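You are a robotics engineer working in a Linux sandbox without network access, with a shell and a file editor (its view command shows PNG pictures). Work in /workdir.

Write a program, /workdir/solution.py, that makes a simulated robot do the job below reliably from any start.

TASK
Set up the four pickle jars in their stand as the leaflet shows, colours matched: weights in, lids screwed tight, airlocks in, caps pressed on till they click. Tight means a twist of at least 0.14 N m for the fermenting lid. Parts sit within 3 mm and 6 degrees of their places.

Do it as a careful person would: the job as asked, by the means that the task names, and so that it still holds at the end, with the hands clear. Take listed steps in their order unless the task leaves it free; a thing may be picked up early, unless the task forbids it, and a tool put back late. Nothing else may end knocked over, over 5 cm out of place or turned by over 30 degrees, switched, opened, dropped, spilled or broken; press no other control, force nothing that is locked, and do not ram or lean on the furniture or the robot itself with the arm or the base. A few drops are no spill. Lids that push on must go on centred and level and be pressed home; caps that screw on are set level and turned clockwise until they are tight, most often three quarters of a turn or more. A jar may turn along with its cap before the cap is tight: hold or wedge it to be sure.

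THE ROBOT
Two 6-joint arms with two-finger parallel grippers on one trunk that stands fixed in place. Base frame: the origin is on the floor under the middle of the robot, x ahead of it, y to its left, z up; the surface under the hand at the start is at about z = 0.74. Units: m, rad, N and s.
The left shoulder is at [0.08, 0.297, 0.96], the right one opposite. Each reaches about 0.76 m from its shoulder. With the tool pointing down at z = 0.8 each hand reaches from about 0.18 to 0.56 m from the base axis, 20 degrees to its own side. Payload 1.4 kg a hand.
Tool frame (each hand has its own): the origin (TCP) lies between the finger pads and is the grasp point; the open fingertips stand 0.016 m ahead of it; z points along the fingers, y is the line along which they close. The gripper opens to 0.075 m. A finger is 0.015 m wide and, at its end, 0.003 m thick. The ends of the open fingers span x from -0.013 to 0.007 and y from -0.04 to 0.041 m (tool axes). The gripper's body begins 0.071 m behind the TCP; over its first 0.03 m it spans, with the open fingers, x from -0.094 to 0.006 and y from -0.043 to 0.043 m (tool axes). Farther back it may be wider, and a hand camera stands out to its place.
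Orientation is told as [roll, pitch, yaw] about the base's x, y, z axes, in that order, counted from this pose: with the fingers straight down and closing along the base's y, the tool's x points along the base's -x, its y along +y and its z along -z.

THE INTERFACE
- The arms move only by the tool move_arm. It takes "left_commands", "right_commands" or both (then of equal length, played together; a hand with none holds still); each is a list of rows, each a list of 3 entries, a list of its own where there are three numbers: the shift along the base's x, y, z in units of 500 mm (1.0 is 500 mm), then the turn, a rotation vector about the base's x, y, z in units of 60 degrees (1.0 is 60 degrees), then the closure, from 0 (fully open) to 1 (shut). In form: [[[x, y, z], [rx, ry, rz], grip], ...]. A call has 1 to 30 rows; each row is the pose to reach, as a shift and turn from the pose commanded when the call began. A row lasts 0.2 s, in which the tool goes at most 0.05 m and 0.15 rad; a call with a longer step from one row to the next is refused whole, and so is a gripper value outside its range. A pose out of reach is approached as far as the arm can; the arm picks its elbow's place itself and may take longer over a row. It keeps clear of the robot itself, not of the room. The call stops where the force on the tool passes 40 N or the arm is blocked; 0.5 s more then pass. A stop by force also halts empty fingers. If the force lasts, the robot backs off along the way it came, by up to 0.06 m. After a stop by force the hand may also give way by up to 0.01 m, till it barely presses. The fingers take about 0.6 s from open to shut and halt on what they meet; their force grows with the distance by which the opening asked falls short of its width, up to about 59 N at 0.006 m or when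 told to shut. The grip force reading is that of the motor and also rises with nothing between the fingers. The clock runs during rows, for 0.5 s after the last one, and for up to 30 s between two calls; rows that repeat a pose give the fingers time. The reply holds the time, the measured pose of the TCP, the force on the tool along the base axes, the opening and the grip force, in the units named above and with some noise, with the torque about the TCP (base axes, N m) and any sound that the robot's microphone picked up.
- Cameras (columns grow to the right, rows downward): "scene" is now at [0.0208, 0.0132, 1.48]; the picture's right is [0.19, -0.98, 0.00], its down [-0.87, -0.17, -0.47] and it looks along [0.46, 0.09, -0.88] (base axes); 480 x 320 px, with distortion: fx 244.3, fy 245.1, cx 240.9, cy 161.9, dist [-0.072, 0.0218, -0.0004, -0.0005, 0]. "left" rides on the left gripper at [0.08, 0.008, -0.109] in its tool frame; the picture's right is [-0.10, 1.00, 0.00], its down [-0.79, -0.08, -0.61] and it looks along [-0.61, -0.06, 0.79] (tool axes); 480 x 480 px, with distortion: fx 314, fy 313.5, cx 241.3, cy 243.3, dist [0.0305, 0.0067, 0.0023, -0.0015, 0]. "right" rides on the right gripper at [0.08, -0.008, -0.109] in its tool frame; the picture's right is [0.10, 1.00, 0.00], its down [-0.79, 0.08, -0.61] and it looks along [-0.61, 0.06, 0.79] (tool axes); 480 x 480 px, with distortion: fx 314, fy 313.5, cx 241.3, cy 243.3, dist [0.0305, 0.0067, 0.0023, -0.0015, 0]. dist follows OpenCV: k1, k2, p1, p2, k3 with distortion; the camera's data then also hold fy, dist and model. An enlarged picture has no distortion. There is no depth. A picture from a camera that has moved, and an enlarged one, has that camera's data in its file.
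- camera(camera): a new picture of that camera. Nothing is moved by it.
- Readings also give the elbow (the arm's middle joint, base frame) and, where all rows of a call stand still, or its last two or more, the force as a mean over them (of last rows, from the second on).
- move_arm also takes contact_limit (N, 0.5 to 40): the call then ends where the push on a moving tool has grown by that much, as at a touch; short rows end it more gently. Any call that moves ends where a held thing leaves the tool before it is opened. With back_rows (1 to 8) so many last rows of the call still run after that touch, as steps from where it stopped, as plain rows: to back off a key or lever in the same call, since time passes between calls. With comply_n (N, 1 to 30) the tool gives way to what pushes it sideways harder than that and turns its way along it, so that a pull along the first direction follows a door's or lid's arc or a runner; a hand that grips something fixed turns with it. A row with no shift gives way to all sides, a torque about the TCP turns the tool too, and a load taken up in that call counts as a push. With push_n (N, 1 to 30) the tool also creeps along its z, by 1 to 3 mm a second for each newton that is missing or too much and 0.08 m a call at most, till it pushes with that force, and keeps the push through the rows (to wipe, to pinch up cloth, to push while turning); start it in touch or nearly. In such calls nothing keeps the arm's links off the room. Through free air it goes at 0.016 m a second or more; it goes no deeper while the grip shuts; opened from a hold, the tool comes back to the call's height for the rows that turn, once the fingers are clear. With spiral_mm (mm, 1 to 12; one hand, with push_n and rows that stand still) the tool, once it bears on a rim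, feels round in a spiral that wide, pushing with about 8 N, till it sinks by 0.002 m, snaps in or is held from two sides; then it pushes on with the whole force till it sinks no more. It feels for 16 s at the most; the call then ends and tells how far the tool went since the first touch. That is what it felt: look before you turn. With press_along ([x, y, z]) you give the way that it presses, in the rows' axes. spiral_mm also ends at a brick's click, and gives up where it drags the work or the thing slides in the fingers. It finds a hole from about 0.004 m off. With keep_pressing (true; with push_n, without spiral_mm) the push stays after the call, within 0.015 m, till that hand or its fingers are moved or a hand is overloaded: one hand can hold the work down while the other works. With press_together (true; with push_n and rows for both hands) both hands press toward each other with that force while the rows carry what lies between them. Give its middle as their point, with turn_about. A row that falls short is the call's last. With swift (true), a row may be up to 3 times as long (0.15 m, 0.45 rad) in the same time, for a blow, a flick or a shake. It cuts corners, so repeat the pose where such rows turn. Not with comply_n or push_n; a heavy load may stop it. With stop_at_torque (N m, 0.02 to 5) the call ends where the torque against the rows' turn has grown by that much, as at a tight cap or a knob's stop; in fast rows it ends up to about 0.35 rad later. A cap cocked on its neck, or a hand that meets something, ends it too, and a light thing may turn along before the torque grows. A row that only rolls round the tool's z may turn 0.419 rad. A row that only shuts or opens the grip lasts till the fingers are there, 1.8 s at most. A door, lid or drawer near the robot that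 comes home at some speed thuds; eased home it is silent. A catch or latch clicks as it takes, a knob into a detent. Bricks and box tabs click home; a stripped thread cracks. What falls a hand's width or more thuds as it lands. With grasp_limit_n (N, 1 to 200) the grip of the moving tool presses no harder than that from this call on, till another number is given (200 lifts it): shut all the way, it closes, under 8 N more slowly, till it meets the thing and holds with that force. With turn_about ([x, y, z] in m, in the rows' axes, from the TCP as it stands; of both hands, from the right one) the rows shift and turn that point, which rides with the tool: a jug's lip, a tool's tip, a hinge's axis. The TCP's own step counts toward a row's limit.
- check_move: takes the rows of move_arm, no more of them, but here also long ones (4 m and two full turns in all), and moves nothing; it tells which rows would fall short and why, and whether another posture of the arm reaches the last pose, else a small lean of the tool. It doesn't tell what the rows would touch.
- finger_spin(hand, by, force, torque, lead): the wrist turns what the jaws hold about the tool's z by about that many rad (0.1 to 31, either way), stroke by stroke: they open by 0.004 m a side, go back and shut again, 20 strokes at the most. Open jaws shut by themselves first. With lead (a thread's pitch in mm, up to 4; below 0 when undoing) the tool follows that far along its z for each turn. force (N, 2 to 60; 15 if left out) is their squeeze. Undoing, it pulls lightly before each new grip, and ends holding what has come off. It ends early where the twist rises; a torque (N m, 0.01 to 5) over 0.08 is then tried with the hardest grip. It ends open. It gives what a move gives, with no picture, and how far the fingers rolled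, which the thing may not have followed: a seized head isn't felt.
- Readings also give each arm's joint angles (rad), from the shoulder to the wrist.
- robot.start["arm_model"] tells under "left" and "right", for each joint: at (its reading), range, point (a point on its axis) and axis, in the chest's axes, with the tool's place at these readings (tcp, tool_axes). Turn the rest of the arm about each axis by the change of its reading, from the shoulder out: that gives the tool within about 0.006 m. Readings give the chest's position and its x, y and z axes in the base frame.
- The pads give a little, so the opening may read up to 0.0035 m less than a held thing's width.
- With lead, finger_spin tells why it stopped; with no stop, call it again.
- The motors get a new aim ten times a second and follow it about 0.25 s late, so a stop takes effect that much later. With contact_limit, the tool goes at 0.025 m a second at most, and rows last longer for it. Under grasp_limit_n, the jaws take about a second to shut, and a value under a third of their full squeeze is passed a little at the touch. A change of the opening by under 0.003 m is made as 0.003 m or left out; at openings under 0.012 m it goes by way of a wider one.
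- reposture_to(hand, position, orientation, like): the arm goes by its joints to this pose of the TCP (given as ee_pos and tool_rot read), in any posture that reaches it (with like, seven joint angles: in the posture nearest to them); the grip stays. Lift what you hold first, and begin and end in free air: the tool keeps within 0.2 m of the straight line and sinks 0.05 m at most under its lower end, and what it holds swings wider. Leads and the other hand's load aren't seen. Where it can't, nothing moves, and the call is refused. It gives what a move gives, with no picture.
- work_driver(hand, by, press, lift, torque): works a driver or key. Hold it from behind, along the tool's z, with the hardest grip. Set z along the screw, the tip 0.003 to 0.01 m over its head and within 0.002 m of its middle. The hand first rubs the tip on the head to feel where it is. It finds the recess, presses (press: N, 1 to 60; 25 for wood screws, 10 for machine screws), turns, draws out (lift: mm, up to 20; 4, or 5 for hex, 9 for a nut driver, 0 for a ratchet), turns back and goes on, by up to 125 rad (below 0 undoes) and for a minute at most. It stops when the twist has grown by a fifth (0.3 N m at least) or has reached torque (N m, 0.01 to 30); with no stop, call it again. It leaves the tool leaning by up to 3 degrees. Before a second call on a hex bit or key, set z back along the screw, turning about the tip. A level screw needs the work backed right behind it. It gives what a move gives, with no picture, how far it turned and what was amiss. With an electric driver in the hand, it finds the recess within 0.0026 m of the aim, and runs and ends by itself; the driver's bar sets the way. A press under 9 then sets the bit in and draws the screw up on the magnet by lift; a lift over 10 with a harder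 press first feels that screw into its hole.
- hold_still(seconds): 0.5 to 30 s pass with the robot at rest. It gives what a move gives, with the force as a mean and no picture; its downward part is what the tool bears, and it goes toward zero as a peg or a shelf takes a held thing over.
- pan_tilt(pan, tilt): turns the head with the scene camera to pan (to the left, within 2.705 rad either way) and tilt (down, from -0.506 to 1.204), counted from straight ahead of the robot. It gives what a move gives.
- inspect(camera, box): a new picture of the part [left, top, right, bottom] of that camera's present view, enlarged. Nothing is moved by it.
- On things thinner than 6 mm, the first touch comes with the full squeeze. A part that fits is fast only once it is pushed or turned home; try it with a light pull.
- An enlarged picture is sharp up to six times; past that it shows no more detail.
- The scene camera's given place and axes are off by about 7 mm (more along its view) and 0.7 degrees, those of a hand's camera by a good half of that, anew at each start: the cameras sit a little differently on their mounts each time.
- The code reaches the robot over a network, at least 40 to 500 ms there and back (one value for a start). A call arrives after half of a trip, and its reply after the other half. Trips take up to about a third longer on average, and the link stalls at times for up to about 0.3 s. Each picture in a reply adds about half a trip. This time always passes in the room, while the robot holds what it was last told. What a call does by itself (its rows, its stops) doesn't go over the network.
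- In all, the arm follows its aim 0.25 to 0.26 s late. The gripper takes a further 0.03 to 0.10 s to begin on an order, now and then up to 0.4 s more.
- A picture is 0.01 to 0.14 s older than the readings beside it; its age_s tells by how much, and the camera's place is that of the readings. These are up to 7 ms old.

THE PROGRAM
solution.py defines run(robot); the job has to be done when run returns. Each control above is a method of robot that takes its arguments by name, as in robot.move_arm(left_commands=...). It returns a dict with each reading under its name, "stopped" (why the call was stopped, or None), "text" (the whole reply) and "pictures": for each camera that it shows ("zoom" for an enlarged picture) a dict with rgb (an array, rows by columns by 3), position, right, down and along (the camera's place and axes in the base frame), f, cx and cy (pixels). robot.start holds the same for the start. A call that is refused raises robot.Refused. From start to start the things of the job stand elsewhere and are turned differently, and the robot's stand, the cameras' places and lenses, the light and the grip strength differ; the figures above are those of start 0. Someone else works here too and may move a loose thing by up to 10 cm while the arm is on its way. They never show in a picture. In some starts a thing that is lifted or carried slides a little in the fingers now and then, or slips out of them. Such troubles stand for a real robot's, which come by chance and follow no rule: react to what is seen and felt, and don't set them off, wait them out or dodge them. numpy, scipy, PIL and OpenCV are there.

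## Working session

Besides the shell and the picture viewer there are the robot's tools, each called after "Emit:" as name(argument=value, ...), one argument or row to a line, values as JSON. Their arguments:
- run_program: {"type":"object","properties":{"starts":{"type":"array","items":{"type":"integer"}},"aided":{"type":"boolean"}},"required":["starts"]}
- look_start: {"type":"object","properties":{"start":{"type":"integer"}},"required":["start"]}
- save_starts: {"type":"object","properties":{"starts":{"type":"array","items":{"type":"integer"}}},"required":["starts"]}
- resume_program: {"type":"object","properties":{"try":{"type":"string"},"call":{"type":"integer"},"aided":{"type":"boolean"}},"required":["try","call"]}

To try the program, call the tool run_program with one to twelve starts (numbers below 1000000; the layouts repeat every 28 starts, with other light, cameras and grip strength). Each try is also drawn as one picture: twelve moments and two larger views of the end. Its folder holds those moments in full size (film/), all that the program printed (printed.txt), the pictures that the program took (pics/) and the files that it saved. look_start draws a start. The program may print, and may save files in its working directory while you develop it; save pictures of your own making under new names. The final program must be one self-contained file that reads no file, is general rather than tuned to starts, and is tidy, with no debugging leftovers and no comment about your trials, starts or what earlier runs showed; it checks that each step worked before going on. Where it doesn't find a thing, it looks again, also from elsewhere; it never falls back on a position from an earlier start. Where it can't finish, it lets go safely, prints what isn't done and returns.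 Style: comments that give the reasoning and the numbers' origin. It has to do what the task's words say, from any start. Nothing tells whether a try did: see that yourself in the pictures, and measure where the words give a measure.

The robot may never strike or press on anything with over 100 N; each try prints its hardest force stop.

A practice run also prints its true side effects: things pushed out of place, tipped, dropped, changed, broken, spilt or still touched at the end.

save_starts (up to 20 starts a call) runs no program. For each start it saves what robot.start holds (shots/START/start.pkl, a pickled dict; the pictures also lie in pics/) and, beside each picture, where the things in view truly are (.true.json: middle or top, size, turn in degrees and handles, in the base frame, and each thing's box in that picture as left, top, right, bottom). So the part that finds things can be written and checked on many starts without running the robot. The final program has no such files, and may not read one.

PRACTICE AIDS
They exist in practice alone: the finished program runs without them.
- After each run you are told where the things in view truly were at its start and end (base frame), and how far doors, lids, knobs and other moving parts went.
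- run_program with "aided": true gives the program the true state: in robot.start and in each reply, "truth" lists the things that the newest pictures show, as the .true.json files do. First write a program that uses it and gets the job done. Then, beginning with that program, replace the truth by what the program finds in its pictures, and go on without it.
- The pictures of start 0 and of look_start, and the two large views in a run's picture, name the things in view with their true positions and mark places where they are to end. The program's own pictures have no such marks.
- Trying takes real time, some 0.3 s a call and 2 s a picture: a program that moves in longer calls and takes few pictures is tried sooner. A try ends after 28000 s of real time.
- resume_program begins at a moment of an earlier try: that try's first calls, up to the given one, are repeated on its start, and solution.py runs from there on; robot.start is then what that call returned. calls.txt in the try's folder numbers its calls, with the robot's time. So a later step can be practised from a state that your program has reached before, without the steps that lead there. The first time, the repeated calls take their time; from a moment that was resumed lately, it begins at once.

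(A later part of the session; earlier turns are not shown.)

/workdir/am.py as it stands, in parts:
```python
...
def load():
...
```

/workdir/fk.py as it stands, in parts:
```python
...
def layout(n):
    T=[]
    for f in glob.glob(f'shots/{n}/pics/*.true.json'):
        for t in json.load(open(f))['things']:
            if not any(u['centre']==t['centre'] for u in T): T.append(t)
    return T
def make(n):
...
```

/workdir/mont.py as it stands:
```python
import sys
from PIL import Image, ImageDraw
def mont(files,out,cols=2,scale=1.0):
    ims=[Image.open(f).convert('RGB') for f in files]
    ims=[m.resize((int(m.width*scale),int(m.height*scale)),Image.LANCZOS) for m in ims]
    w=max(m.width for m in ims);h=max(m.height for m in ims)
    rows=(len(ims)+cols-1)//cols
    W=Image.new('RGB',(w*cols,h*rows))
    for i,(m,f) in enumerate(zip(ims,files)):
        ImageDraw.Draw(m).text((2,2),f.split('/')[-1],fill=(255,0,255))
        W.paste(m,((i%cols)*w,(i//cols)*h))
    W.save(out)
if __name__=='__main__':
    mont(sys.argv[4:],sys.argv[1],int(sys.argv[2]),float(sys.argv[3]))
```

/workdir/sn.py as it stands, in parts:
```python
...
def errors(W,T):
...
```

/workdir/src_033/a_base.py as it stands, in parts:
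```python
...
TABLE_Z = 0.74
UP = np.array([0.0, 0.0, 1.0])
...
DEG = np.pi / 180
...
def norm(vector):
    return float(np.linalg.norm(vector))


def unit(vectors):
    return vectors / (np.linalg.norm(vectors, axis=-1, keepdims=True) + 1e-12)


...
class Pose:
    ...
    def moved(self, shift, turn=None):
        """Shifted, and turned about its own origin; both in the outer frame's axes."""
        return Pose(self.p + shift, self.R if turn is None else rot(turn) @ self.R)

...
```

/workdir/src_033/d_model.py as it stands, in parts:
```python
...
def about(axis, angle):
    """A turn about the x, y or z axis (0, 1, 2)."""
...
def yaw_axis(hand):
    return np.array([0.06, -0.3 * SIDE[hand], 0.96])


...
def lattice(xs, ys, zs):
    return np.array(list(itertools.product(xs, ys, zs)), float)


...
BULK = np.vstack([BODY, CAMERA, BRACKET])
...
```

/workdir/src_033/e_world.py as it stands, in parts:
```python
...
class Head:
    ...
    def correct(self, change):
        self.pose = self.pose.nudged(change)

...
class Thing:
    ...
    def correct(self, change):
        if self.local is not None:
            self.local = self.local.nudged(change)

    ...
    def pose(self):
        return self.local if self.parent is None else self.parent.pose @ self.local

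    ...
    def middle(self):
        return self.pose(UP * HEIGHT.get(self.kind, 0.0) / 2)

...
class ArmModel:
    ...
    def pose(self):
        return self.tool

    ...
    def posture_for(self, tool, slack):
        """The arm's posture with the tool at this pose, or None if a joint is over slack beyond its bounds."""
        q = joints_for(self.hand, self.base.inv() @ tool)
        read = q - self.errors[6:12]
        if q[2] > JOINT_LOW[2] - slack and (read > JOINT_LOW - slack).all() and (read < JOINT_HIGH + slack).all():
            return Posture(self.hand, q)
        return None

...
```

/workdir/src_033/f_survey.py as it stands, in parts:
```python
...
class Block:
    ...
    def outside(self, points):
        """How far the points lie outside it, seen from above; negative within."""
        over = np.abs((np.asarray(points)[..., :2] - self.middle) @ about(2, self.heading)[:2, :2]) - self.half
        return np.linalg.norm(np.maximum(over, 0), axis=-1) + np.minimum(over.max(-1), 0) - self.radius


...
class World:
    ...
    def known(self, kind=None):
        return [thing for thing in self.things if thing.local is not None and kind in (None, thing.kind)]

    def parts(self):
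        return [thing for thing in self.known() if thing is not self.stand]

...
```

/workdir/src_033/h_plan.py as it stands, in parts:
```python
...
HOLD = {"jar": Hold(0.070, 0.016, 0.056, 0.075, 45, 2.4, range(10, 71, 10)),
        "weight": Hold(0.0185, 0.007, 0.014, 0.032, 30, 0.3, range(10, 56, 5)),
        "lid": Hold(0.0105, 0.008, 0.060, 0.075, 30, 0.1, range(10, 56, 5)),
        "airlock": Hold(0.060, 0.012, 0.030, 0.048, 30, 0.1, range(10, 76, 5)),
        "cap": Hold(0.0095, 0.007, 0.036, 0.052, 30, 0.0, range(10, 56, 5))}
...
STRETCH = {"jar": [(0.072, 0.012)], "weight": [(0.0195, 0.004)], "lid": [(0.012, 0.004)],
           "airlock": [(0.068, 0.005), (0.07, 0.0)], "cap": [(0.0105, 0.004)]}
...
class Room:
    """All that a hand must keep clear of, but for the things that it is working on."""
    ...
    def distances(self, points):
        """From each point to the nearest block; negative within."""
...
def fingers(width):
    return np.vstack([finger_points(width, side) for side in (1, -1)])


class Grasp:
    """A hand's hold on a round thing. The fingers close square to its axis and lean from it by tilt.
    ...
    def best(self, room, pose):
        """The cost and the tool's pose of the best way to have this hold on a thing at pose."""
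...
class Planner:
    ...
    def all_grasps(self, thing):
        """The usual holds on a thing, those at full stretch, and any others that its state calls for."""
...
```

```bash
cd /workdir && cat src/f_survey.py
```

```text
# ------------------------------------------------------------------------------------------------
# Looking: finding things that are not yet known, and measuring those that are.
# ------------------------------------------------------------------------------------------------

# These lie between what a thing scores and what bare table or another thing does.
SEEN = 0.42  # the share of its edges that confirms a known thing
FOUND, KEPT = 0.48, 0.42  # the vote that proves a new one, and the one that keeps it
# For each kind: the height and the radius of the patch of colour that hints at it.
HINT = {"jar": (0.07, 0.02), "lid": (0.016, 0.028), "weight": (0.009, 0.018), "airlock": (0.046, 0.011),
        "cap": (0.013, 0.015)}


def likeness(rgb, paint):
    """From 0 to 1: how near each pixel is to a paint. Hue varies least with the light, so it counts most."""
    hue, strength, value = cv2.split(cv2.cvtColor(rgb.astype(np.float32) + 4, cv2.COLOR_RGB2HSV))
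    own_hue, own_strength, own_value = cv2.cvtColor(np.float32([[paint]]) + 4, cv2.COLOR_RGB2HSV)[0, 0]
    off = (np.square(((hue - own_hue + 180) % 360 - 180) / 20 * min(1.0, own_strength / 0.45))
           + np.square((strength - own_strength) / (0.13 + 0.22 * own_strength))
           + np.square(np.log(value / own_value) / 0.4))
    return np.exp(-0.5 * off)


def disc(radius):
    return cv2.getStructuringElement(cv2.MORPH_ELLIPSE, (2 * int(radius) + 1,) * 2)


def largest_patch(mask):
    count, labels, stats, _ = cv2.connectedComponentsWithStats(mask.astype(np.uint8))
    return labels == (1 + np.argmax(stats[1:, cv2.CC_STAT_AREA]) if count > 1 else -1)


def pixels_of(mask):
    return np.argwhere(mask)[:, ::-1]


def patches(picture, paint, radius, where=True):
    """Pixels in the middle of patches of this colour and about this radius, the plainest first."""
    size = radius * picture.f / norm(picture.on_plane(picture.size * [0.5, 0.6], TABLE_Z) - picture.pose.p)
    alike = cv2.GaussianBlur(likeness(picture.rgb, paint) * ((picture.hidden == 0) & where), (0, 0), 0.55 * size)
    peaks = pixels_of((alike > 0.2) & (alike >= cv2.dilate(alike, np.ones((2 * int(size) + 1,) * 2))))
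    return peaks[np.argsort(-alike[peaks[:, 1], peaks[:, 0]])]


def lying(point, heading, kind):
    """The pose of a thing on its side, with its middle over point and its top toward heading."""
    R = about(2, heading) @ about(1, np.pi / 2)
    return Pose(np.r_[point[:2], TABLE_Z + RADIUS[kind]] - R[:, 2] * HEIGHT[kind] / 2, R)


def end_for_end(kind, pose):
    """A lying thing turned round about its plainest mark, the airlock's ring or the jar's band."""
    return pose @ Pose(2 * UP * {"airlock": 0.045, "jar": 0.0417}[kind], about(0, np.pi))


def envelope(kind, margin=0.0):
    """Points round a thing's foot and top, in its own frame."""
    return np.array([[(RADIUS[kind] + margin) * np.cos(a), (RADIUS[kind] + margin) * np.sin(a), z]
                     for a in np.arange(8) * np.pi / 4 for z in (-margin, HEIGHT[kind] + margin)])


def resting(picture, kind, pose):
    """The pose on the table that looks the same in this picture."""
    pixel = picture.project(pose(UP * HEIGHT[kind] / 2))
    if is_lying(pose):
        return lying(picture.on_plane(pixel, TABLE_Z + RADIUS[kind]), np.arctan2(*pose.z[1::-1]), kind)
    return Pose(picture.on_plane(pixel, TABLE_Z + HEIGHT[kind] / 2) - UP * HEIGHT[kind] / 2)


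def agreement(picture, kind, colour, pose, others):
    """From 0 to 1: how well the colours within a thing's outline are those expected."""
    corners = picture.project(pose(envelope(kind)))
    pixels = lattice(*np.linspace(corners.min(0), corners.max(0), 24).T, [0])[:, :2]
    pixels = pixels[picture.shows(pixels)]
    if len(pixels) < 40:
        return 0.0
    rays, behind = picture.rays(pixels), picture.backdrop(picture.on_plane(pixels, TABLE_Z))
    expected = cast(picture.pose.p, rays, [(kind, colour, pose)] + others, behind)[1]
    own = np.abs(expected - cast(picture.pose.p, rays, others, behind)[1]).sum(1) > 1
    off = (picture.sample(pixels[:, None], 0.8)[:, 0] - expected @ OPPONENT.T)[own] / (45, 25, 35)
    return float(np.exp(-0.5 * np.square(off).sum(1)).mean()) if own.any() else 0.0


def covers(picture, kind, pose, other):
    """Whether most of a thing at the other pose would show within the outline of one at this pose."""
    outlines = [cv2.convexHull(picture.project(each(envelope(kind))).astype(np.float32)) for each in (pose, other)]
    return cv2.intersectConvexConvex(*outlines)[0] > 0.6 * cv2.contourArea(outlines[1])


class Block:
    """An obstacle: a rectangle (middle, heading, half sides), widened by radius, solid up to top."""

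    def __init__(self, middle, heading, half, top, radius=0.0):
        self.middle, self.heading, self.half = np.array(middle[:2], float), heading, np.array(half, float)
        self.top, self.radius = top, radius

    @classmethod
    def around(cls, points, top):
        middle, sides, angle = cv2.minAreaRect(points[:, :2].astype(np.float32))
        return cls(middle, angle * DEG, np.array(sides) / 2, top)

    def outside(self, points):
        """How far the points lie outside it, seen from above; negative within."""
        over = np.abs((np.asarray(points)[..., :2] - self.middle) @ about(2, self.heading)[:2, :2]) - self.half
        return np.linalg.norm(np.maximum(over, 0), axis=-1) + np.minimum(over.max(-1), 0) - self.radius


def block_of(thing):
    pose = thing.pose
    if thing.kind == "stand":
        return Block(pose((STAND_LOW + STAND_HIGH) / 2), np.arctan2(*pose.R[1::-1, 0]),
                     (STAND_HIGH - STAND_LOW)[:2] / 2, TABLE_Z + STAND_HIGH[2])
    height, radius = HEIGHT[thing.kind], RADIUS[thing.kind]
    if is_lying(pose):
        return Block(thing.middle, np.arctan2(*pose.z[1::-1]), (height / 2, radius), thing.middle[2] + radius)
    return Block(thing.middle, 0, (0, 0), pose.p[2] + height, radius)


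class World:
    def __init__(self, robot, arm_type):
        self.robot, self.belief = robot, Belief()
        self.arms = {hand: arm_type(self, hand, robot.start) for hand in SIDE}
        self.stand = Thing(self.belief, "stand")
        self.things = [self.stand] + [Thing(self.belief, kind, colour if kind in ("jar", "lid") else None)
                                      for kind in HEIGHT for colour in COLOURS]
        self.head = self.leaflet = self.rack = None
        self.table = Block((0.6, 0), 0, (0.35, 0.7), TABLE_Z)  # a first guess, until it is seen

    def known(self, kind=None):
        return [thing for thing in self.things if thing.local is not None and kind in (None, thing.kind)]

    def parts(self):
        return [thing for thing in self.known() if thing is not self.stand]

    def seated(self, kind, colour):
        if kind == "stand":
            return self.stand
        return next((thing for thing in self.known(kind) if thing.seat == colour), None)

    def stack(self, colour):
        return [thing for thing in self.known() if thing.seat == colour]

    def read(self, reading):
        for arm in self.arms.values():
            arm.read(reading)

    def scene(self, without=None):
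        scene = [(thing.kind, thing.colour, thing.pose) for thing in self.known() if thing is not without]
        if self.rack:
            heading = self.rack.heading + np.argmax(self.rack.half) * np.pi / 2
            scene.append(("rack", None, Pose(np.r_[self.rack.middle, TABLE_Z], about(2, heading))))
        return scene

    def enlarge(self, camera, box):
        return self.robot.inspect(camera=camera.hand, box=box)["pictures"]["zoom"]

    def prepare(self, data, camera):
        """Mark where the robot hides the view, and even out the light by the table's colour."""
        picture = Picture(data)
        picture.pose, picture.backdrop = camera.view()[0], self.backdrop
        hulls = [hull for arm in self.arms.values() for hull in arm.hulls(arm is not camera)]
        for hull in hulls + [PLATE]:
            picture.hide(hull)
        grid = lattice(np.arange(8, picture.size[0], 12), np.arange(8, picture.size[1], 12), [0])[:, :2].astype(int)
        grid = grid[picture.shows(grid) & (self.table.outside(picture.on_plane(grid, TABLE_Z)) < -0.02)]
        colours = picture.rgb[grid[:, 1], grid[:, 0]].astype(float)
        colours = colours[(colours[:, 2] > 1.12 * colours[:, 0]) & (colours[:, 2] > colours[:, 1])]
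        if len(colours) > 60:  # the table's sheen shifts its colour, so only half of a cast is taken out
            gain = np.log(PAINT["table"] / np.median(colours, axis=0))
            camera.gain = np.exp(np.clip((gain + gain.mean()) / 2, -0.6, 0.9))
        # Burnt-out white has to stay white, so the curve bends at the middle.
        curve = np.dstack([np.interp(np.arange(256), (0, 150 / max(gain, 1), 255), (0, 150 * min(gain, 1), 255))
                           for gain in camera.gain])
        picture.rgb = cv2.LUT(picture.rgb, curve.astype(np.uint8))
        return picture

    def backdrop(self, points):
        """The colour seen toward these points of the table's plane: the table's, or that of leaflet and walls."""
        pale = self.table.outside(points) > 0
        if self.leaflet:
            pale |= self.leaflet.outside(points) < -0.005
        return np.where(pale[:, None], np.array(PAINT["wall"], float), PAINT["table"])

    def through_hand(self, arm):
        picture = self.prepare(self.enlarge(arm, [0, 0, 480, 480]), arm)
        arm.calibrate_mount(picture)
        return picture

    def through_head(self, point, zoom):
        return self.prepare(self.enlarge(self.head, self.head.box(point, zoom)), self.head)

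    def panorama(self):
        """The table in six enlarged pictures, joined into one."""
        head = self.head
        f, centre, size = 2.9 * head.f, np.array([800.0, 340.0]), (1600, 690)
        joined, filled = np.zeros(size[::-1] + (3,), np.uint8), np.zeros(size[::-1], bool)
        for left, top in itertools.product((8, 162, 316), (58, 166)):
            data = self.enlarge(head, [left, top, left + 162, top + 110])
            tile = self.prepare(data, head)
            move = np.c_[f / tile.f * np.eye(2), centre - f / tile.f * tile.centre]
            tile = cv2.warpAffine(np.dstack([tile.rgb, 255 - 255 * tile.hidden]), move, size)
            whole = tile[..., 3] == 255
            joined[whole], filled = tile[whole, :3], filled | whole
        picture = Picture(dict(data, rgb=joined, f=f, cx=centre[0], cy=centre[1]))
        picture.pose, picture.backdrop, picture.hidden[~filled] = head.pose, self.backdrop, 1
        return picture

    def measure(self, picture, camera, thing):
        """Fit a known thing and learn from it. True if seen, False if surely not there, else None."""
        eye, eye_slopes = camera.view()
        picture.pose = eye
        pose, slopes = thing.frame()
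        distance = (thing.middle - eye.p) @ eye.z
        slopes = slopes - carried(eye_slopes, pose.p - eye.p)
        # No fit is trusted beyond 0.15 mm plus a quarter of a pixel.
        floor = 1.5e-4 + 0.25 * distance / picture.f
        floor = np.diag([floor] * 3 + [floor / (0.15 if thing is self.stand else 0.03)] * 3) ** 2
        expected = slopes @ self.belief.cov @ slopes.T + floor
        radius = min(70, 2 * np.sqrt(np.trace((2 * expected + thing.freedom())[:3, :3]) / 2) * picture.f / distance)
        # Distance shows only in a thing's size: to a pixel, or to five where fingers hide its sides.
        depth = (5 if thing.holder else 1) * distance ** 2 / (picture.f * 2 * RADIUS.get(thing.kind, STAND_HIGH[0]))
        ray = np.r_[depth * unit(thing.middle - eye.p), 0, 0, 0]
        floor, expected = floor + np.outer(ray, ray), expected + np.outer(ray, ray)
        fit = Fit(picture, thing.kind, thing.colour, pose, self.scene(thing), 2 * expected + thing.freedom(), radius)
        trace("   ", camera.hand, thing, fit.count, round(fit.in_view, 2), round(fit.score, 2), np.round(pose.twist_to(fit.pose) * ([1e3] * 3 + [57] * 3), 1))
        # The wider the search, the better a chance match can be; the stand's straight edges match easily.
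        # A held airlock may have the leaflet behind it, against which its clear shell hardly shows.
        faint = thing.kind == "airlock" and thing.holder is camera
        bounds = (0.62, 0.75) if thing is self.stand else (0.33 if faint else SEEN, 0.65)
        least = np.interp(radius * distance / picture.f, (0.015, 0.04), bounds)
        seated = isinstance(thing.parent, Thing)
        if fit.count < 20 or fit.score < least:
            blurred = seated and fit.score > 0.3  # by the glass and the neighbours in the stand
            clear = fit.in_view > 0.7 and fit.count >= 40 and self.unhidden(eye, thing) and not blurred
            return False if clear else None
        pull = fit.information @ pose.twist_to(fit.pose) + fit.pull
        jump = np.linalg.solve(np.eye(6) + fit.information @ expected, pull)
        if jump @ expected @ jump > 16:  # more than four sigmas: the thing has shifted, or the fit is wrong
            if seated or (thing.holder and camera is self.head):  # the head sees little of what a hand holds
                return True
            thing.loosen(thing.freedom())
        blunt = np.linalg.inv(np.eye(6) + fit.information @ floor)
        self.belief.update(slopes, blunt @ fit.information, blunt @ pull)
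        return True

    def unhidden(self, eye, thing):
        if thing is self.stand:
            return False
        across = RADIUS[thing.kind] * np.array([-0.7, 0.7])
        points = thing.pose(lattice(across, across, HEIGHT[thing.kind] * np.array([0.2, 0.9])))
        depth = cast(eye.p, unit(points - eye.p), self.scene(thing))[0]
        return np.mean(depth > np.linalg.norm(points - eye.p, axis=1)) > 0.7

    def turn_round(self, picture, thing):
        """A lying thing fits fairly well end for end, too. If a close picture suits that better, it is taken so."""
        poses = thing.pose, end_for_end(thing.kind, thing.pose)
        prior, radius = spread(0.004, 0.002, DEG, 3 * DEG), 0.008 * picture.f / norm(thing.middle - picture.pose.p)
        own, other = (Fit(picture, thing.kind, thing.colour, pose, self.scene(thing), prior, radius) for pose in poses)
        trace("REP ends", thing, own.count, round(own.score, 2), other.count, round(other.score, 2))
        better = min(own.count, other.count) > 100 and other.score > own.score + 0.04
        if better:
            thing.put(poses[1], sliding(thing.kind, poses[1], 0.004))
        return better

    def observe(self, picture, camera, first=(), most=21):
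        """Measure the things in view, the given ones first, then the plainest. Returns each one's verdict."""
        def plainness(thing):
            return norm(thing.middle - picture.pose.p) / RADIUS.get(thing.kind, 0.1)

        def in_view(thing):
            margin = -0.6 * picture.f * RADIUS.get(thing.kind, 0.2) / norm(thing.middle - picture.pose.p)
            pixel = picture.project(thing.middle)
            return ((thing.middle - picture.pose.p) @ picture.pose.z > 0.05
                    and (pixel > margin).all() and (pixel < picture.size - margin).all())

        rest = sorted((thing for thing in self.known() if thing not in first), key=plainness)
        chosen = [thing for thing in list(first) + rest if in_view(thing)][:most]
        return {thing: self.measure(picture, camera, thing) for thing in chosen}

    def align(self, picture, arm):
        """Large corrections are not linear, so a first pass only brings an arm's model near the truth.

        Round things of a colour of their own come first: a wide search can't mistake them."""
        cov, head, poses = self.belief.cov.copy(), self.head.pose, [thing.local for thing in self.things]
        self.observe(picture, arm, self.known("lid") + self.known("jar"), 7)
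        self.belief.cov, self.head.pose = cov, head
        for thing, pose in zip(self.things, poses):
            thing.local = pose

    def map_room(self, picture):
        """The table, and the white leaflet that stands on it."""
        top = (likeness(picture.rgb, PAINT["table"]) > 0.33).astype(np.uint8)
        top = largest_patch(cv2.morphologyEx(top, cv2.MORPH_OPEN, disc(3)))
        self.table = Block.around(picture.on_plane(pixels_of(top), TABLE_Z), TABLE_Z)
        paper = ((likeness(picture.rgb, PAINT["white"]) > 0.3) & self.over_table(picture)).astype(np.uint8)
        paper = cv2.morphologyEx(paper, cv2.MORPH_CLOSE, disc(3))
        paper = largest_patch(cv2.morphologyEx(paper, cv2.MORPH_OPEN, np.ones((7, 45))))  # wider than any part
        if paper.sum() > 2000:
            hull = picture.on_plane(cv2.convexHull(pixels_of(paper))[:, 0], TABLE_Z)
            sides = [(a, b) for a, b in zip(hull, np.roll(hull, 1, 0)) if a[0] + b[0] < 2 * hull[:, 0].max() - 0.08]
            a, b = max(sides, key=lambda side: abs(side[0][1] - side[1][1]))  # its foot
            R = rot(swing(EYE[1], (a - b) * np.sign(a[1] - b[1])))
            foot = (hull - a) @ R
            ends = foot[foot[:, 0] < 0.04, 1]
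            self.leaflet = Block(a + R @ [0.1, (ends.min() + ends.max()) / 2, 0], np.arctan2(R[1, 0], R[0, 0]),
                                 (0.105, np.ptp(ends) / 2 + 0.01), TABLE_Z + 0.4)

    def over_table(self, picture):
        return (self.table.outside(picture.floor()) < -0.01) & (picture.hidden == 0)

    def find_rack(self, picture):
        """The low, dark wooden rack is whatever brown on the table no known thing accounts for."""
        red, blue = picture.rgb[..., 0], picture.rgb[..., 2]
        brown = ((red > blue) & (red < 190) & self.over_table(picture)).astype(np.uint8)
        for thing in self.parts():
            corners = picture.project(thing.pose(envelope(thing.kind, 0.005)))
            cv2.fillConvexPoly(brown, cv2.convexHull(corners.astype(np.int32)), 0)
        for block in filter(None, [self.leaflet, *map(block_of, self.known("stand"))]):
            brown[block.outside(picture.floor()) < 0.03] = 0
        brown = cv2.morphologyEx(brown, cv2.MORPH_OPEN, disc(4))
        count, labels, stats, middles = cv2.connectedComponentsWithStats(brown)
        areas = stats[:, cv2.CC_STAT_AREA] * (np.arange(count) > 0)
        if areas.max() > 600:  # a pixel is about a millimetre here; things before it may cut it into pieces
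            pieces = np.flatnonzero((areas > 250) & (np.abs(middles - middles[np.argmax(areas)]) < (190, 40)).all(1))
            # Its top and its front show; either end may be hidden.
            points = picture.on_plane(pixels_of(np.isin(labels, pieces)), TABLE_Z + RACK_HIGH[2] / 2)
            self.rack = Block.around(points, TABLE_Z + RACK_HIGH[2])
            half, length = self.rack.half, np.argmax(self.rack.half)
            half[length] = max(half[length], 2 * RACK_HIGH[0] - half[length])
            half[1 - length] = max(RACK_HIGH[1], half[1 - length] - 0.007)

    def find_stand(self, picture):
        """Two of its labels, patches of their colours at the right distance, give a guess to fit."""
        labels = {colour: picture.on_plane(patches(picture, PAINT[colour], 0.007)[:20], TABLE_Z + STAND_HIGH[2])
                  for colour in COLOURS}
        guesses, best, prior = [stand.pose for stand in self.known("stand")], None, spread(0.02, 0.01, DEG, 0.05)
        for a, b in sorted(itertools.combinations(COLOURS, 2), key=lambda pair: POCKET_X[pair[0]] - POCKET_X[pair[1]]):
            for first, last in itertools.product(labels[a], labels[b]):
                if abs(norm(last - first) / (POCKET_X[b] - POCKET_X[a]) - 1) < 0.15:
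                    R = about(2, np.arctan2(*(last - first)[1::-1]))
                    between = [(POCKET_X[a] + POCKET_X[b]) / 2, LABEL_Y, STAND_HIGH[2]]
                    guesses.append(Pose((first + last) / 2 - R @ between, R))
            fits = [Fit(picture, "stand", None, guess, self.scene(self.stand), prior, 20) for guess in guesses]
            guesses, best = [], max(filter(None, fits + [best]), key=lambda fit: fit.score, default=None)
            if best and best.score > 0.7:
                break
        trace("stand", best and best.score)
        if best and best.score > FOUND + 0.1 and best.count > 100:
            foot = picture.on_plane(picture.project(best.pose.p), TABLE_Z)
            flat = Pose(foot, rot(swing(best.pose.z, UP)) @ best.pose.R)
            if self.stand.local is None or norm(self.stand.pose.twist_to(flat) * [1, 1, 0, 0, 0, 0.2]) > 0.012:
                self.stand.put(flat, sliding("stand", flat, 0.02))

    def hints(self, picture, kind, colour):
        """Points of the table over which a patch of this thing's colour lies."""
        name = colour or {"weight": "clay", "airlock": "white", "cap": "orange"}[kind]
        paint = (PICKLE if kind == "jar" else PAINT)[name]
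        height, radius = HINT[kind]
        pale = self.leaflet and kind in ("airlock", "weight")  # these would merge with the paper
        peaks = patches(picture, paint, radius, self.leaflet.outside(picture.floor()) > 0 if pale else True)
        points = picture.on_plane(peaks, TABLE_Z + height)
        free = self.table.outside(points) < -0.005
        if self.leaflet:
            free &= self.leaflet.outside(points) > 0
        if pale:  # before the leaflet only the lower part shows against the table
            cut = self.leaflet.outside(picture.on_plane(peaks, TABLE_Z)) < 0.025
            return np.vstack([points[free], picture.on_plane(peaks[free & cut], TABLE_Z + height / 2)])
        return points[free]

    def taken(self, kind, pose):
        """Whether a thing at this pose would lie within a known one."""
        axis = pose(np.outer((0.1, 0.5, 0.9), UP) * HEIGHT[kind])
        blocks = [block_of(thing) for thing in self.known() if not thing.holder]
        return any(block.outside(axis).min() < 0.5 * RADIUS[kind] for block in blocks)

    def try_hint(self, picture, kind, colour, point):
        """Poses at which a thing near this point fits the picture, upright or on its side."""
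        reach = picture.f / norm(point - picture.pose.p)
        guess = Pose(np.r_[point[:2], TABLE_Z])
        fits = [Fit(picture, kind, colour, guess, self.scene(), spread(0.015, 0.003, DEG), 0.018 * reach)]
        if fits[0].score < 0.8 and kind in ("airlock", "jar"):
            point = picture.on_plane(picture.project(point), TABLE_Z + RADIUS[kind])
            guesses = [lying(point, heading, kind) for heading in np.arange(0, 360, 15) * DEG]
            edges = [Edges(picture, kind, colour, guess, [], 24) for guess in guesses]
            scores = np.array([each.search(0.028 * reach)[1] if len(each) > 12 else 0 for each in edges])
            prior = spread(0.015, 0.003, DEG, 0.2)
            for guess in (guesses[i] for i in np.argsort(-scores)[:2] if scores[i] > 0.35):
                fits.append(Fit(picture, kind, colour, guess, self.scene(), prior, 0.028 * reach))
                guess = end_for_end(kind, resting(picture, kind, fits[-1].pose))
                fits.append(Fit(picture, kind, colour, guess, self.scene(), prior, 0.008 * reach))
        poses = [resting(picture, kind, fit.pose) for fit in fits if fit.score > SEEN and fit.count >= 40]
        return [pose for pose in poses if self.table.outside(pose.p) < 0 and not self.taken(kind, pose)]

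    def vote(self, pictures, kind, colour, pose, others):
        """How well edges and colours bear a pose out, over all pictures that show it apart from its like."""
        total, weights = 0.0, 0.1
        for picture in pictures:
            if any(covers(picture, kind, other, pose) for like, own, other in others if (like, own) == (kind, colour)):
                continue
            radius = 0.005 * picture.f / norm(pose.p - picture.pose.p)
            fit = Fit(picture, kind, colour, pose, others, spread(0.002, 0.001, 0.5 * DEG), radius)
            weight = min(1.0, fit.count / 100)
            if weight:
                total += weight * np.sqrt(fit.score * agreement(picture, kind, colour, fit.pose, others))
                weights += weight
        return total / weights - 0.05 * is_lying(pose)

    def review(self, pictures):
        """Give up loose things that these pictures, taken together, don't bear out."""
        for thing in sorted(self.parts(), key=lambda thing: not is_lying(thing.pose)):
            vote = self.vote(pictures, thing.kind, thing.colour, thing.pose, self.scene(thing))
            trace("  review", thing, thing.pose.p, round(vote, 2))
            if thing.seat is None and vote < KEPT:
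                thing.forget()

    def search(self, pictures):
        """Try the missing things at their hints. Plain ones go first, so that they can't pass for others."""
        plain = ("lid", "cap", "weight")
        for kinds, least in ((plain, FOUND + 0.08), (("jar", "airlock") + plain, FOUND)):
            for kind, colour in itertools.product(kinds, (None,) + COLOURS):
                vacant = [t for t in self.things if (t.kind, t.colour) == (kind, colour) and t.local is None]
                poses = [pose for picture in pictures if vacant for point in self.hints(picture, kind, colour)[:16]
                         if not self.taken(kind, Pose(point)) for pose in self.try_hint(picture, kind, colour, point)]
                votes = [self.vote(pictures, kind, colour, pose, self.scene()) for pose in poses]
                for i in np.argsort(votes)[::-1]:
                    trace("  cand", kind, colour, round(votes[i], 2), least, poses[i].p, is_lying(poses[i]), len(vacant))
                    if (vacant and votes[i] > least and not self.taken(kind, poses[i])
                            and self.vote(pictures, kind, colour, poses[i], self.scene()) > least):
                        vacant.pop().put(poses[i], sliding(kind, poses[i], 0.004))

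    def search_again(self, pictures, seated):
        """Search for what is missing. These things are only given up as seated if they show elsewhere."""
        self.search(pictures)
        states = {thing: (thing.local, thing.parent, thing.seat, thing.fast) for thing in seated if thing.seat}
        for thing in states:
            thing.forget()
        if states:
            self.search(pictures)
        for thing, state in states.items():
            if thing.local is None and (state[1].seat or state[1] is self.stand):
                thing.local, thing.parent, thing.seat, thing.fast = state
```

```bash
cd /workdir && cat > mg.py <<'EOF'
"""margins (mm of arm-base shift) within which each part of each layout can be gripped; mg.py [layouts]"""
from fk import *
RUNS={int(r.split('start')[1])%28:r[5:] for r in sorted(glob.glob('runs/026_*')+glob.glob('runs/028_*')+glob.glob('runs/030_*'))}
RUNS[20]='028_start160@76'
def nominal(L):
    run=RUNS[L]
    if L==20: run='028_start160'
    R,j=make(run); W=j.world; T=layout(L); E=[];P=[]
    for t in W.parts():
        x=min(T,key=lambda x:norm(np.array(x['centre'])-t.middle))
        if norm(np.array(x['centre'])-t.middle)<0.035 and x['name'].endswith(t.kind): E.append((t.middle-x['centre'])[:2]); P.append(t.middle[:2]-[0.5,0])
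    E,P=np.array(E),np.array(P)
    A=lambda P:np.vstack([np.c_[np.ones(len(P)),0*P[:,0],-P[:,1],P[:,0]],np.c_[0*P[:,0],np.ones(len(P)),P[:,0],P[:,1]]])
    x=np.linalg.lstsq(A(P),np.r_[E[:,0],E[:,1]],rcond=None)[0]
    fix=lambda p:A((p[:2]-[0.5,0])[None])@x
    for t in W.known(): t.local=t.local.moved(-np.r_[fix(t.local.p),0],-UP*x[2])
    for b in (W.rack,W.leaflet,W.table):
        if b: b.middle=b.middle-fix(b.middle); b.heading-=x[2]
    return R,j
def place(j,dx,dy=0):
    for a in j.world.arms.values():
        a.errors[:12]=0; a.errors[18:]=0; a.errors[4]=-DEG; a.errors[0]=dx; a.errors[1]=dy; a.correct(np.zeros(30))
def one(L):
    R,j=nominal(L); W,pl=j.world,j.planner; out=[]
    for t in W.parts():
        room=Room(W,W.parts()); G=pl.all_grasps(t)
        def ok(dx):
            place(j,dx); return any(g.best(room,t.pose)[1] is not None for g in G)
        for s in (-1,1):
            if not ok(s*0.036):
                m=next((d for d in range(32,-20,-4) if ok(s*d*1e-3)),-99)
                out.append(f"{t.kind}({t.pose.p[0]:.3f},{t.pose.p[1]:.3f}) {'far' if s<0 else 'near'} {m}")
    return f"L{L} "+'; '.join(out) if out else None
if __name__=='__main__':
    from multiprocessing import Pool
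    for l in Pool(2).imap(one,[int(a) for a in sys.argv[1:]] or range(28)):
        if l: print(l,flush=True)
EOF
time python3 mg.py; python3 - <<'EOF'
import pickle
s=pickle.load(open('/workdir/shots/0/start.pkl','rb'))
print([j['range'] for j in s['arm_model']['left']['joints']] if 'joints' in s['arm_model']['left'] else s['arm_model']['left'])
EOF
sed -n 1,58p src/d_model.py | grep -n "END_\|STRETCHED\|FINGER_EDGE\|WRIST"; sed -n '215,300p' src/e_world.py | grep -n -A22 "def posture_for"
```

```text
L1 lid(0.673,-0.078) far 24
L3 lid(0.197,0.058) near 16
L4 airlock(0.800,0.427) far 12
L7 weight(0.194,0.190) near 12
L8 weight(0.762,0.344) far 0
L11 weight(0.760,0.354) far -99
L18 lid(0.208,-0.175) near 28
L20 lid(0.687,-0.050) far 0; lid(0.680,0.063) far 12
L22 weight(0.749,0.335) far 16
L24 weight(0.213,-0.010) near 32
L27 airlock(0.782,0.215) far 28
{'at': [0.14853, 0.05568, 0.0, 1.664, 1.41616, 1.58057, 0.15132], 'range': [[-2.58309, 3.01942], [-1.53589, 2.05949], [0.0, 0.0], [0.03491, 3.05433], [-1.53589, 1.53589], [0.03491, 3.10669], [-2.05949, 2.05949]], 'point': [[0.06, 0.3, -0.0409], [0.0798, 0.297, 0.0], [0.0798, 0.297, 0.0], [0.0943, 0.2948, 0.2636], [0.3427, 0.2577, 0.2866], [0.3822, 0.2518, 0.2128], [0.3434, 0.2579, 0.1773]], 'axis': [[0.0, 0.0, -1.0], [0.1481, 0.989, 0.0], [0.0, 0.0, 0.0], [0.1481, 0.989, 0.0], [0.1481, 0.989, 0.0], [0.989, -0.148, 0.0057], [-0.0071, -0.0088, 0.9999]], 'slides': [False, False, False, False, False, False, False], 'tcp': [0.3003, 0.259, 0.046], 'tool_axes': [[-1.0, -0.0027, -0.0071], [-0.0028, 1.0, 0.0088], [0.0071, 0.0088, -0.9999]]}
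9:SHOULDER_AHEAD, UPPER_ARM, FOREARM, WRIST_DROP = 0.02, 0.264, np.array([0.245, 0, 0.06]), 0.074
10:WRIST_IN_TOOL = np.array([-0.044, 0, -0.1663])
12:END_LOW, END_HIGH = np.array([-2.55, -1.52, 0.34, -1.52, 0.05, -2.04]), np.array([2.55, 2.04, 3.04, 1.525, 3.09, 2.04])
13:JOINT_LOW, JOINT_HIGH = END_LOW + [0.14, 0.14, 0.08, 0.14, 0.14, 0.14], END_HIGH - [0.14, 0.1, 0.14, 0.04, 0.14, 0.1]
15:STRAIGHTEST, STRETCHED = 0.38, 0.6
20:FINGER_EDGE = ((0.016, -0.005), (0.008, -0.013), (0.0, -0.021), (-0.01, -0.031), (-0.02, -0.041),
49:                                 fore @ FOREARM, -pitched[:, 2] * WRIST_DROP, np.zeros(3)], axis=0)
52:        self.tool = Pose(self.points[5] - R @ WRIST_IN_TOOL, R)
14:    def posture_for(self, tool, slack):
15-        """The arm's posture with the tool at this pose, or None if a joint is over slack beyond its bounds."""
16-        q = joints_for(self.hand, self.base.inv() @ tool)
17-        read = q - self.errors[6:12]
18-        if q[2] > JOINT_LOW[2] - slack and (read > JOINT_LOW - slack).all() and (read < JOINT_HIGH + slack).all():
19-            return Posture(self.hand, q)
20-        return None
21-
22-    def frame(self):
23-        joint = both(self.base.R) @ self.posture.slopes(self.posture.tool.p)
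24-        block = np.c_[carried(np.eye(6), self.tool.p - yaw_axis(self.hand)), joint,
25-                      joint * self.posture.gravity(self.load), joint, np.zeros((6, 6))]
26-        return self.tool, self.belief.slopes(self.slot, block)
27-
28-    def mount_slopes(self, block):
29-        return self.belief.slopes(slice(self.slot.stop - 6, self.slot.stop), block)
30-
31-    def view(self):
32-        tool, slopes = self.frame()
33-        eye = tool @ self.mount
34-        return eye, carried(slopes, eye.p - tool.p) + self.mount_slopes(both(tool.R))
35-
36-    def hulls(self, with_links):
real	0m11.627s
user	0m21.710s
sys	0m0.274s
```

```bash
cd /workdir && cat > /tmp/a.py <<'EOF'
from mg import *
rows=[]
for run in sorted(glob.glob('runs/026_*')+glob.glob('runs/028_*')+glob.glob('runs/030_*')):
    run=run[5:]; L=int(run.split('start')[1])%28
    R,j=make(run); W=j.world; T=layout(L); E=[];P=[]
    for t in W.parts():
        x=min(T,key=lambda x:norm(np.array(x['centre'])-t.middle))
        if norm(np.array(x['centre'])-t.middle)<0.04 and x['name'].endswith(t.kind): E.append((t.middle-x['centre'])[:2]); P.append(t.middle[:2]-[0.5,0])
    E,P=np.array(E),np.array(P)
    A=lambda P:np.vstack([np.c_[np.ones(len(P)),0*P[:,0],-P[:,1],P[:,0]],np.c_[0*P[:,0],np.ones(len(P)),P[:,0],P[:,1]]])
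    x=np.linalg.lstsq(A(P),np.r_[E[:,0],E[:,1]],rcond=None)[0]
    r=[]
    for h,a in W.arms.items():
        g=A((yaw_axis(h)[:2]-[0.5,0])[None])@x; r+=list((a.errors[:2]-g)*1e3)
    rows.append(r+[x[3]*100,np.degrees(W.arms['left'].errors[4]),W.arms['left'].errors[2]*1e3])
rows=np.array(rows); print(rows.mean(0).round(1),rows.std(0).round(1)); print(np.sort(rows[:,0]).round()); print(np.sort(rows[:,2]).round()); print(np.corrcoef(rows[:,0],rows[:,2])[0,1])
for L in (4,8,11,22,20,7,3):
    R,j=nominal(L); b=j.world.rack; print(L,b.middle.round(3),b.half.round(3),round(np.degrees(b.heading)),b.top, j.world.stand.pose.p.round(3))
EOF
python3 - < /tmp/a.py
```

```text
[ 3.6 -0.8  4.5 -0.7 -0.1 -0.9 -0.2] [ 9.1  2.4 10.2  3.   0.2  0.3  1.6]
[-22. -13. -12. -10.  -6.  -4.  -4.  -3.  -3.  -1.  -1.  -1.   1.   2.   2.   2.   3.   3.   5.   5.   6.   6.   7.   8.   8.  10.  11.  11.  11.  12.  13.  15.  15.  15.  18.  19.]
[-16. -12.  -9.  -8.  -6.  -6.  -5.  -5.  -5.  -2.   0.   1.   1.   1.   2.   2.   3.   3.   4.   4.   5.   6.   7.   7.   7.   8.   8.   8.  16.  18.  18.  20.  20.  21.  23.  24.]
0.012301025442767916
4 [0.625 0.382] [0.023 0.122] 0 0.758 [0.493 0.042 0.74 ]
8 [0.622 0.379] [0.12  0.022] 90 0.758 [0.525 0.04  0.74 ]
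11 [0.621 0.326] [0.117 0.022] 90 0.758 [ 0.522 -0.031  0.74 ]
22 [0.572 0.378] [0.118 0.022] 90 0.758 [0.466 0.036 0.74 ]
20 [0.672 0.329] [0.119 0.023] 90 0.758 [ 0.575 -0.01   0.74 ]
7 [0.523 0.38 ] [0.022 0.12 ] 0 0.758 [0.428 0.031 0.74 ]
3 [0.524 0.28 ] [0.119 0.022] 90 0.758 [ 0.418 -0.078  0.74 ]
```

```bash
cd /workdir && grep "PLAN weight\|MISHAP" runs/030_start179/trace.txt runs/026_start123/trace.txt runs/028_start148/trace.txt | cut -c1-130; cat > /tmp/a.py <<'EOF'
from mg import *
def limits(L,kind,xy,hand):
    R,j=nominal(L); W,pl=j.world,j.planner; place(j,0)
    t=min(W.known(kind),key=lambda t:norm(t.pose.p[:2]-xy)); room=Room(W,W.parts()); arm=W.arms[hand]
    h,d=STRETCH[kind][-1]; print('L',L,t.pose.p.round(3))
    off=t.pose.p-yaw_axis(hand); away=np.arctan2(off[1],off[0])
    for tilt in (38,41,44,47,50,52,54,56,58,60):
        g=Grasp(arm,kind,tilt*DEG,HOLD[kind]._replace(height=h,depth=d),False); row=[]
        for turn in (-45,-30,-15,0,15,30,45):
            tool=g.tool(t.pose,away+turn*DEG)
            m=next((k for k in range(60,-60,-1) if arm.posture_for(tool.moved(unit(off*[1,1,0])*k*1e-3),0.03) is not None),-99)
            gap=min(room.distances(tool(np.vstack([BULK,fingers(g.hold.opening)]))).min(),tool(BULK)[:,2].min()-TABLE_Z)
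            row.append(f"{m:3d}/{gap*1e3:3.0f}")
        print(tilt,'  '.join(row))
limits(11,'weight',(0.76,0.354),'left'); limits(20,'lid',(0.688,-0.05),'right')
EOF
python3 - < /tmp/a.py
```

```text
runs/030_start179/trace.txt:36 PLAN weight [0.7496 0.364  0.74  ] None left 40 True 1.56 False
runs/030_start179/trace.txt:177 PLAN weight [0.3235 0.3106 0.74  ] green left 15 True 0.34 True
runs/030_start179/trace.txt:209 PLAN weight [ 0.346  -0.0205  0.7401] purple right 20 True 0.38 True
runs/030_start179/trace.txt:235 PLAN weight [0.5025 0.4038 0.74  ] red left 25 True 0.54 True
runs/030_start179/trace.txt:285 PLAN weight [0.7403 0.376  0.7399] yellow left 52 False 10.84 False
runs/030_start179/trace.txt:307 PLAN weight [ 0.3336 -0.015   0.7401] yellow right 20 True 0.42 True
runs/026_start123/trace.txt:139 PLAN weight [ 0.3332 -0.026   0.7401] purple right 20 True 0.38 True
runs/026_start123/trace.txt:175 PLAN weight [0.4876 0.4002 0.74  ] green left 20 True 0.39 True
runs/026_start123/trace.txt:209 PLAN weight [0.3123 0.305  0.74  ] red left 20 True 0.74 True
runs/026_start123/trace.txt:226 MISHAP the weight sits too far askew in the fingers
runs/026_start123/trace.txt:236 PLAN weight [0.2695 0.4769 1.1344] red left 20 True 3.59 False
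runs/026_start123/trace.txt:246 PLAN weight [0.3356 0.2995 0.7399] red left 25 True 0.5 True
runs/026_start123/trace.txt:274 PLAN weight [0.7379 0.3571 0.74  ] yellow left 50 True 4.5 True
runs/026_start123/trace.txt:280 MISHAP the left arm was stopped: stopped in row 5 (left hand): the force on the tool passed its li
runs/026_start123/trace.txt:281 MISHAP the left arm was stopped: stopped in row 11 (left hand): the force on the tool passed its l
runs/026_start123/trace.txt:282 MISHAP the left arm was stopped: stopped in row 8 (left hand): the force on the tool passed its li
runs/026_start123/trace.txt:283 MISHAP the left arm was stopped: stopped in row 7 (left hand): the force on the tool passed its li
runs/026_start123/trace.txt:284 MISHAP the left arm was stopped: stopped in row 7 (left hand): the force on the tool passed its li
runs/026_start123/trace.txt:294 PLAN weight [0.744  0.3543 0.74  ] None left 45 True 2.1 False
runs/026_start123/trace.txt:313 PLAN weight [0.7355 0.3602 0.7399] yellow left 50 True 3.18 True
runs/026_start123/trace.txt:372 MISHAP the purple lid is not where it should be
runs/028_start148/trace.txt:148 PLAN weight [0.3322 0.5047 0.74  ] green left 15 True 0.35 True
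runs/028_start148/trace.txt:175 PLAN weight [0.4351 0.4763 0.74  ] red left 20 True 0.45 True
runs/028_start148/trace.txt:210 PLAN weight [0.308 0.293 0.74 ] yellow left 30 True 1.09 True
runs/028_start148/trace.txt:237 PLAN weight [0.7631 0.3517 0.74  ] purple left 52 False 32.59 False
runs/028_start148/trace.txt:259 PLAN weight [ 0.3652 -0.001   0.7402] purple right 20 True 0.39 True
runs/028_start148/trace.txt:569 MISHAP the airlock is not where it was
L 11 [0.76  0.354 0.74 ]
38 -99/ -2  -99/-14  -54/-11  -50/ -8  -54/ -9  -99/-13  -99/-19
41 -99/  2  -56/ -8  -43/-11  -38/ -9  -43/-10  -56/-15  -99/-21
44 -99/  5  -46/ -2  -31/-11  -26/ -6  -31/ -9  -46/-15  -99/-23
47 -99/  9  -36/  4  -20/-10  -15/ -8  -20/ -8  -36/-12  -99/-23
50 -54/ 12  -26/ 10  -10/ -7   -5/ -9  -10/-10  -26/-12  -54/-22
52 -49/  6  -20/  6   -4/ -3    2/ -7   -3/-11  -20/-14  -49/-21
54 -44/  2  -15/ -0    3/ -0    9/ -8    3/ -8  -15/-16  -44/-21
56 -39/ -0   -9/ -5    9/ -5   15/ -9    9/ -9   -9/-14  -39/-20
58 -35/ -4   -4/ -6   15/ -5   21/ -7   15/-11   -4/-13  -35/-22
60 -30/ -4    1/-10   20/-10   26/-10   20/-15    1/-16  -30/-23
L 20 [ 0.687 -0.05   0.74 ]
38 -59/ 25  -39/ 28  -27/ 28  -23/ 28  -27/ 22  -39/ 17  -59/ 16
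41 -51/ 21  -29/ 21  -15/ 21  -11/ 21  -15/ 20  -29/ 16  -51/ 15
44 -43/ 13  -19/ 13   -4/ 13    1/ 13   -4/ 13  -18/ 13  -43/ 13
47 -35/  4   -9/  4    7/  4   12/  4    7/  4   -9/  4  -35/  4
50 -27/ -4    0/ -4   17/ -4   22/ -4   17/ -4    1/ -4  -27/ -3
52 -22/-10    6/-10   23/ -9   29/-10   23/-10    7/-10  -22/ -4
54 -17/-16   12/-11   30/-11   35/-16   30/-16   12/-16  -17/ -4
56 -13/-21   18/-16   35/-16   41/-21   36/-21   18/-21  -12/ -4
58  -8/-27   23/-21   41/-21   47/-25   41/-27   23/-27   -8/ -4
60  -4/-28   28/-26   46/-26   53/-26   46/-32   28/-30   -3/ -7
```

```bash
cd /workdir && cat > /tmp/a.py <<'EOF'
from mg import *
for L in range(28):
    R,j=nominal(L); W=j.world; b=W.leaflet
    c=b.middle+(lattice(*np.outer(b.half,(-1,1)),[0])@about(2,b.heading).T)[:,:2]
    t=min(W.parts(),key=lambda t:b.outside(t.pose.p))
    print(L,'foot',c[0].round(3),c[1].round(3),'w',round(2*b.half[1],3),'stand',W.stand.pose.p[:2].round(3),'d',(b.middle-W.stand.pose.p[:2]).round(3),t.kind,round(b.outside(t.pose.p)*1e3))
EOF
python3 - < /tmp/a.py; python3 pan.py 030_start179 5 2>&1 | tail -1; cat pan.py
```

```text
0 foot [ 0.682 -0.132] [0.717 0.319] w 0.453 stand [0.463 0.097] d [ 0.342 -0.011] lid 99
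1 foot [ 0.754 -0.322] [0.729 0.133] w 0.456 stand [ 0.532 -0.023] d [ 0.314 -0.065] jar 53
2 foot [ 0.666 -0.19 ] [0.675 0.253] w 0.444 stand [ 0.538 -0.051] d [0.238 0.081] airlock 34
3 foot [ 0.639 -0.184] [0.646 0.269] w 0.452 stand [ 0.418 -0.078] d [0.329 0.118] weight 61
4 foot [ 0.741 -0.258] [0.75  0.202] w 0.461 stand [0.493 0.042] d [ 0.358 -0.073] jar 92
5 foot [ 0.679 -0.129] [0.683 0.333] w 0.462 stand [0.475 0.09 ] d [0.311 0.012] weight 54
6 foot [ 0.68  -0.326] [0.668 0.021] w 0.348 stand [ 0.488 -0.136] d [ 0.291 -0.013] jar 62
7 foot [ 0.646 -0.181] [0.657 0.27 ] w 0.451 stand [0.428 0.031] d [0.329 0.011] lid 54
8 foot [ 0.733 -0.212] [0.726 0.248] w 0.46 stand [0.525 0.04 ] d [ 0.309 -0.021] lid 75
9 foot [ 0.69  -0.398] [0.623 0.053] w 0.456 stand [ 0.536 -0.093] d [ 0.224 -0.064] airlock 121
10 foot [ 0.706 -0.168] [0.665 0.287] w 0.456 stand [0.467 0.042] d [0.322 0.027] weight 88
11 foot [ 0.687 -0.147] [0.754 0.301] w 0.453 stand [ 0.522 -0.031] d [0.303 0.093] weight 53
12 foot [ 0.727 -0.193] [0.782 0.27 ] w 0.465 stand [0.507 0.067] d [ 0.351 -0.041] airlock 87
13 foot [ 0.71  -0.374] [0.661 0.082] w 0.458 stand [ 0.479 -0.081] d [ 0.311 -0.054] lid 67
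14 foot [ 0.704 -0.24 ] [0.721 0.196] w 0.436 stand [ 0.525 -0.06 ] d [0.292 0.034] airlock 56
15 foot [ 0.634 -0.306] [0.686 0.135] w 0.444 stand [0.475 0.005] d [ 0.289 -0.103] weight 67
16 foot [ 0.703 -0.363] [0.666 0.084] w 0.449 stand [ 0.475 -0.01 ] d [ 0.314 -0.121] lid 74
17 foot [ 0.688 -0.231] [0.676 0.232] w 0.463 stand [ 0.552 -0.021] d [0.235 0.024] airlock 58
18 foot [ 0.655 -0.421] [0.591 0.034] w 0.459 stand [ 0.4   -0.044] d [ 0.327 -0.134] airlock 42
19 foot [ 0.691 -0.183] [0.7   0.265] w 0.448 stand [ 0.465 -0.015] d [0.335 0.054] cap 53
20 foot [ 0.796 -0.233] [0.745 0.251] w 0.487 stand [ 0.575 -0.01 ] d [0.3  0.03] airlock 30
21 foot [ 0.667 -0.257] [0.728 0.194] w 0.455 stand [ 0.483 -0.015] d [ 0.318 -0.031] lid 97
22 foot [ 0.731 -0.197] [0.666 0.241] w 0.443 stand [0.466 0.036] d [0.336 0.001] weight 82
23 foot [ 0.719 -0.202] [0.704 0.247] w 0.449 stand [ 0.525 -0.01 ] d [0.291 0.036] airlock 67
24 foot [ 0.616 -0.368] [0.672 0.078] w 0.449 stand [ 0.425 -0.06 ] d [ 0.323 -0.098] cap 75
25 foot [ 0.643 -0.352] [0.732 0.098] w 0.459 stand [ 0.471 -0.111] d [ 0.32  -0.036] lid 73
26 foot [ 0.67  -0.182] [0.697 0.273] w 0.456 stand [0.465 0.113] d [ 0.324 -0.073] jar 69
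27 foot [ 0.763 -0.338] [0.726 0.116] w 0.456 stand [ 0.524 -0.126] d [0.324 0.024] airlock 47
"""pan.py RUN N : rebuild the panorama whose first tile is call N, draw known things from the next snapshot"""
from sn import *
def pano(run,n,snap=None):
    S=sorted(pickle.load(open(f'runs/{run}/states.pkl','rb')))
    j=state(run,snap or next((s for s in S if s>=n),S[-1])); W=j.world; L=log(run)
    W.robot=Replay(run,n-1); W.read(next(L[i][2] for i in range(n,0,-1) if 'left_ee_pos' in L[i][2]))
    return j,W.panorama()
def draw(W,pic):
    im=pic.rgb.copy()
    for t in W.known()[1:]:
        cv2.polylines(im,[cv2.convexHull(pic.project(t.pose(envelope(t.kind,0.004))).astype(np.int32))],True,(255,0,255),1)
    return im
if __name__=='__main__':
    j,p=pano(sys.argv[1],int(sys.argv[2])); im=draw(j.world,p)
    if len(sys.argv)>3:
        l,t,r,b=map(int,sys.argv[3:7]); im=im[t:b,l:r]
    cv2.imwrite('/tmp/pan.png',im[...,::-1])
```

```bash
cd /workdir && python3 mont.py /tmp/m.png 2 1.25 runs/033_start300/pics/005_scene.png runs/033_start311/pics/005_scene.png && python3 - <<'EOF'
import cv2,json,numpy as np
for s in (300,311,304,305,306,307):
    P=f'/workdir/runs/033_start{s}/pics/005_scene'; d=json.load(open(P+'.json')); im=cv2.imread(P+'.png')
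    if s==300: print({k:v for k,v in d.items()})
EOF
```

```text
{'position': [0.0314, -0.0001, 1.4896], 'right': [-0.001, -1.0, 0.0], 'down': [-0.814, 0.0008, -0.5809], 'along': [0.5809, -0.0006, -0.814], 'f': 240.2, 'cx': 240.9, 'cy': 161.9, 'fy': 241.0, 'dist': [-0.072, 0.0218, -0.0004, -0.0005, 0], 'model': 'radial', 'age_s': 0.106}Traceback (most recent call last):
  File "<stdin>", line 3, in <module>
FileNotFoundError: [Errno 2] No such file or directory: '/workdir/runs/033_start305/pics/005_scene.json'
```

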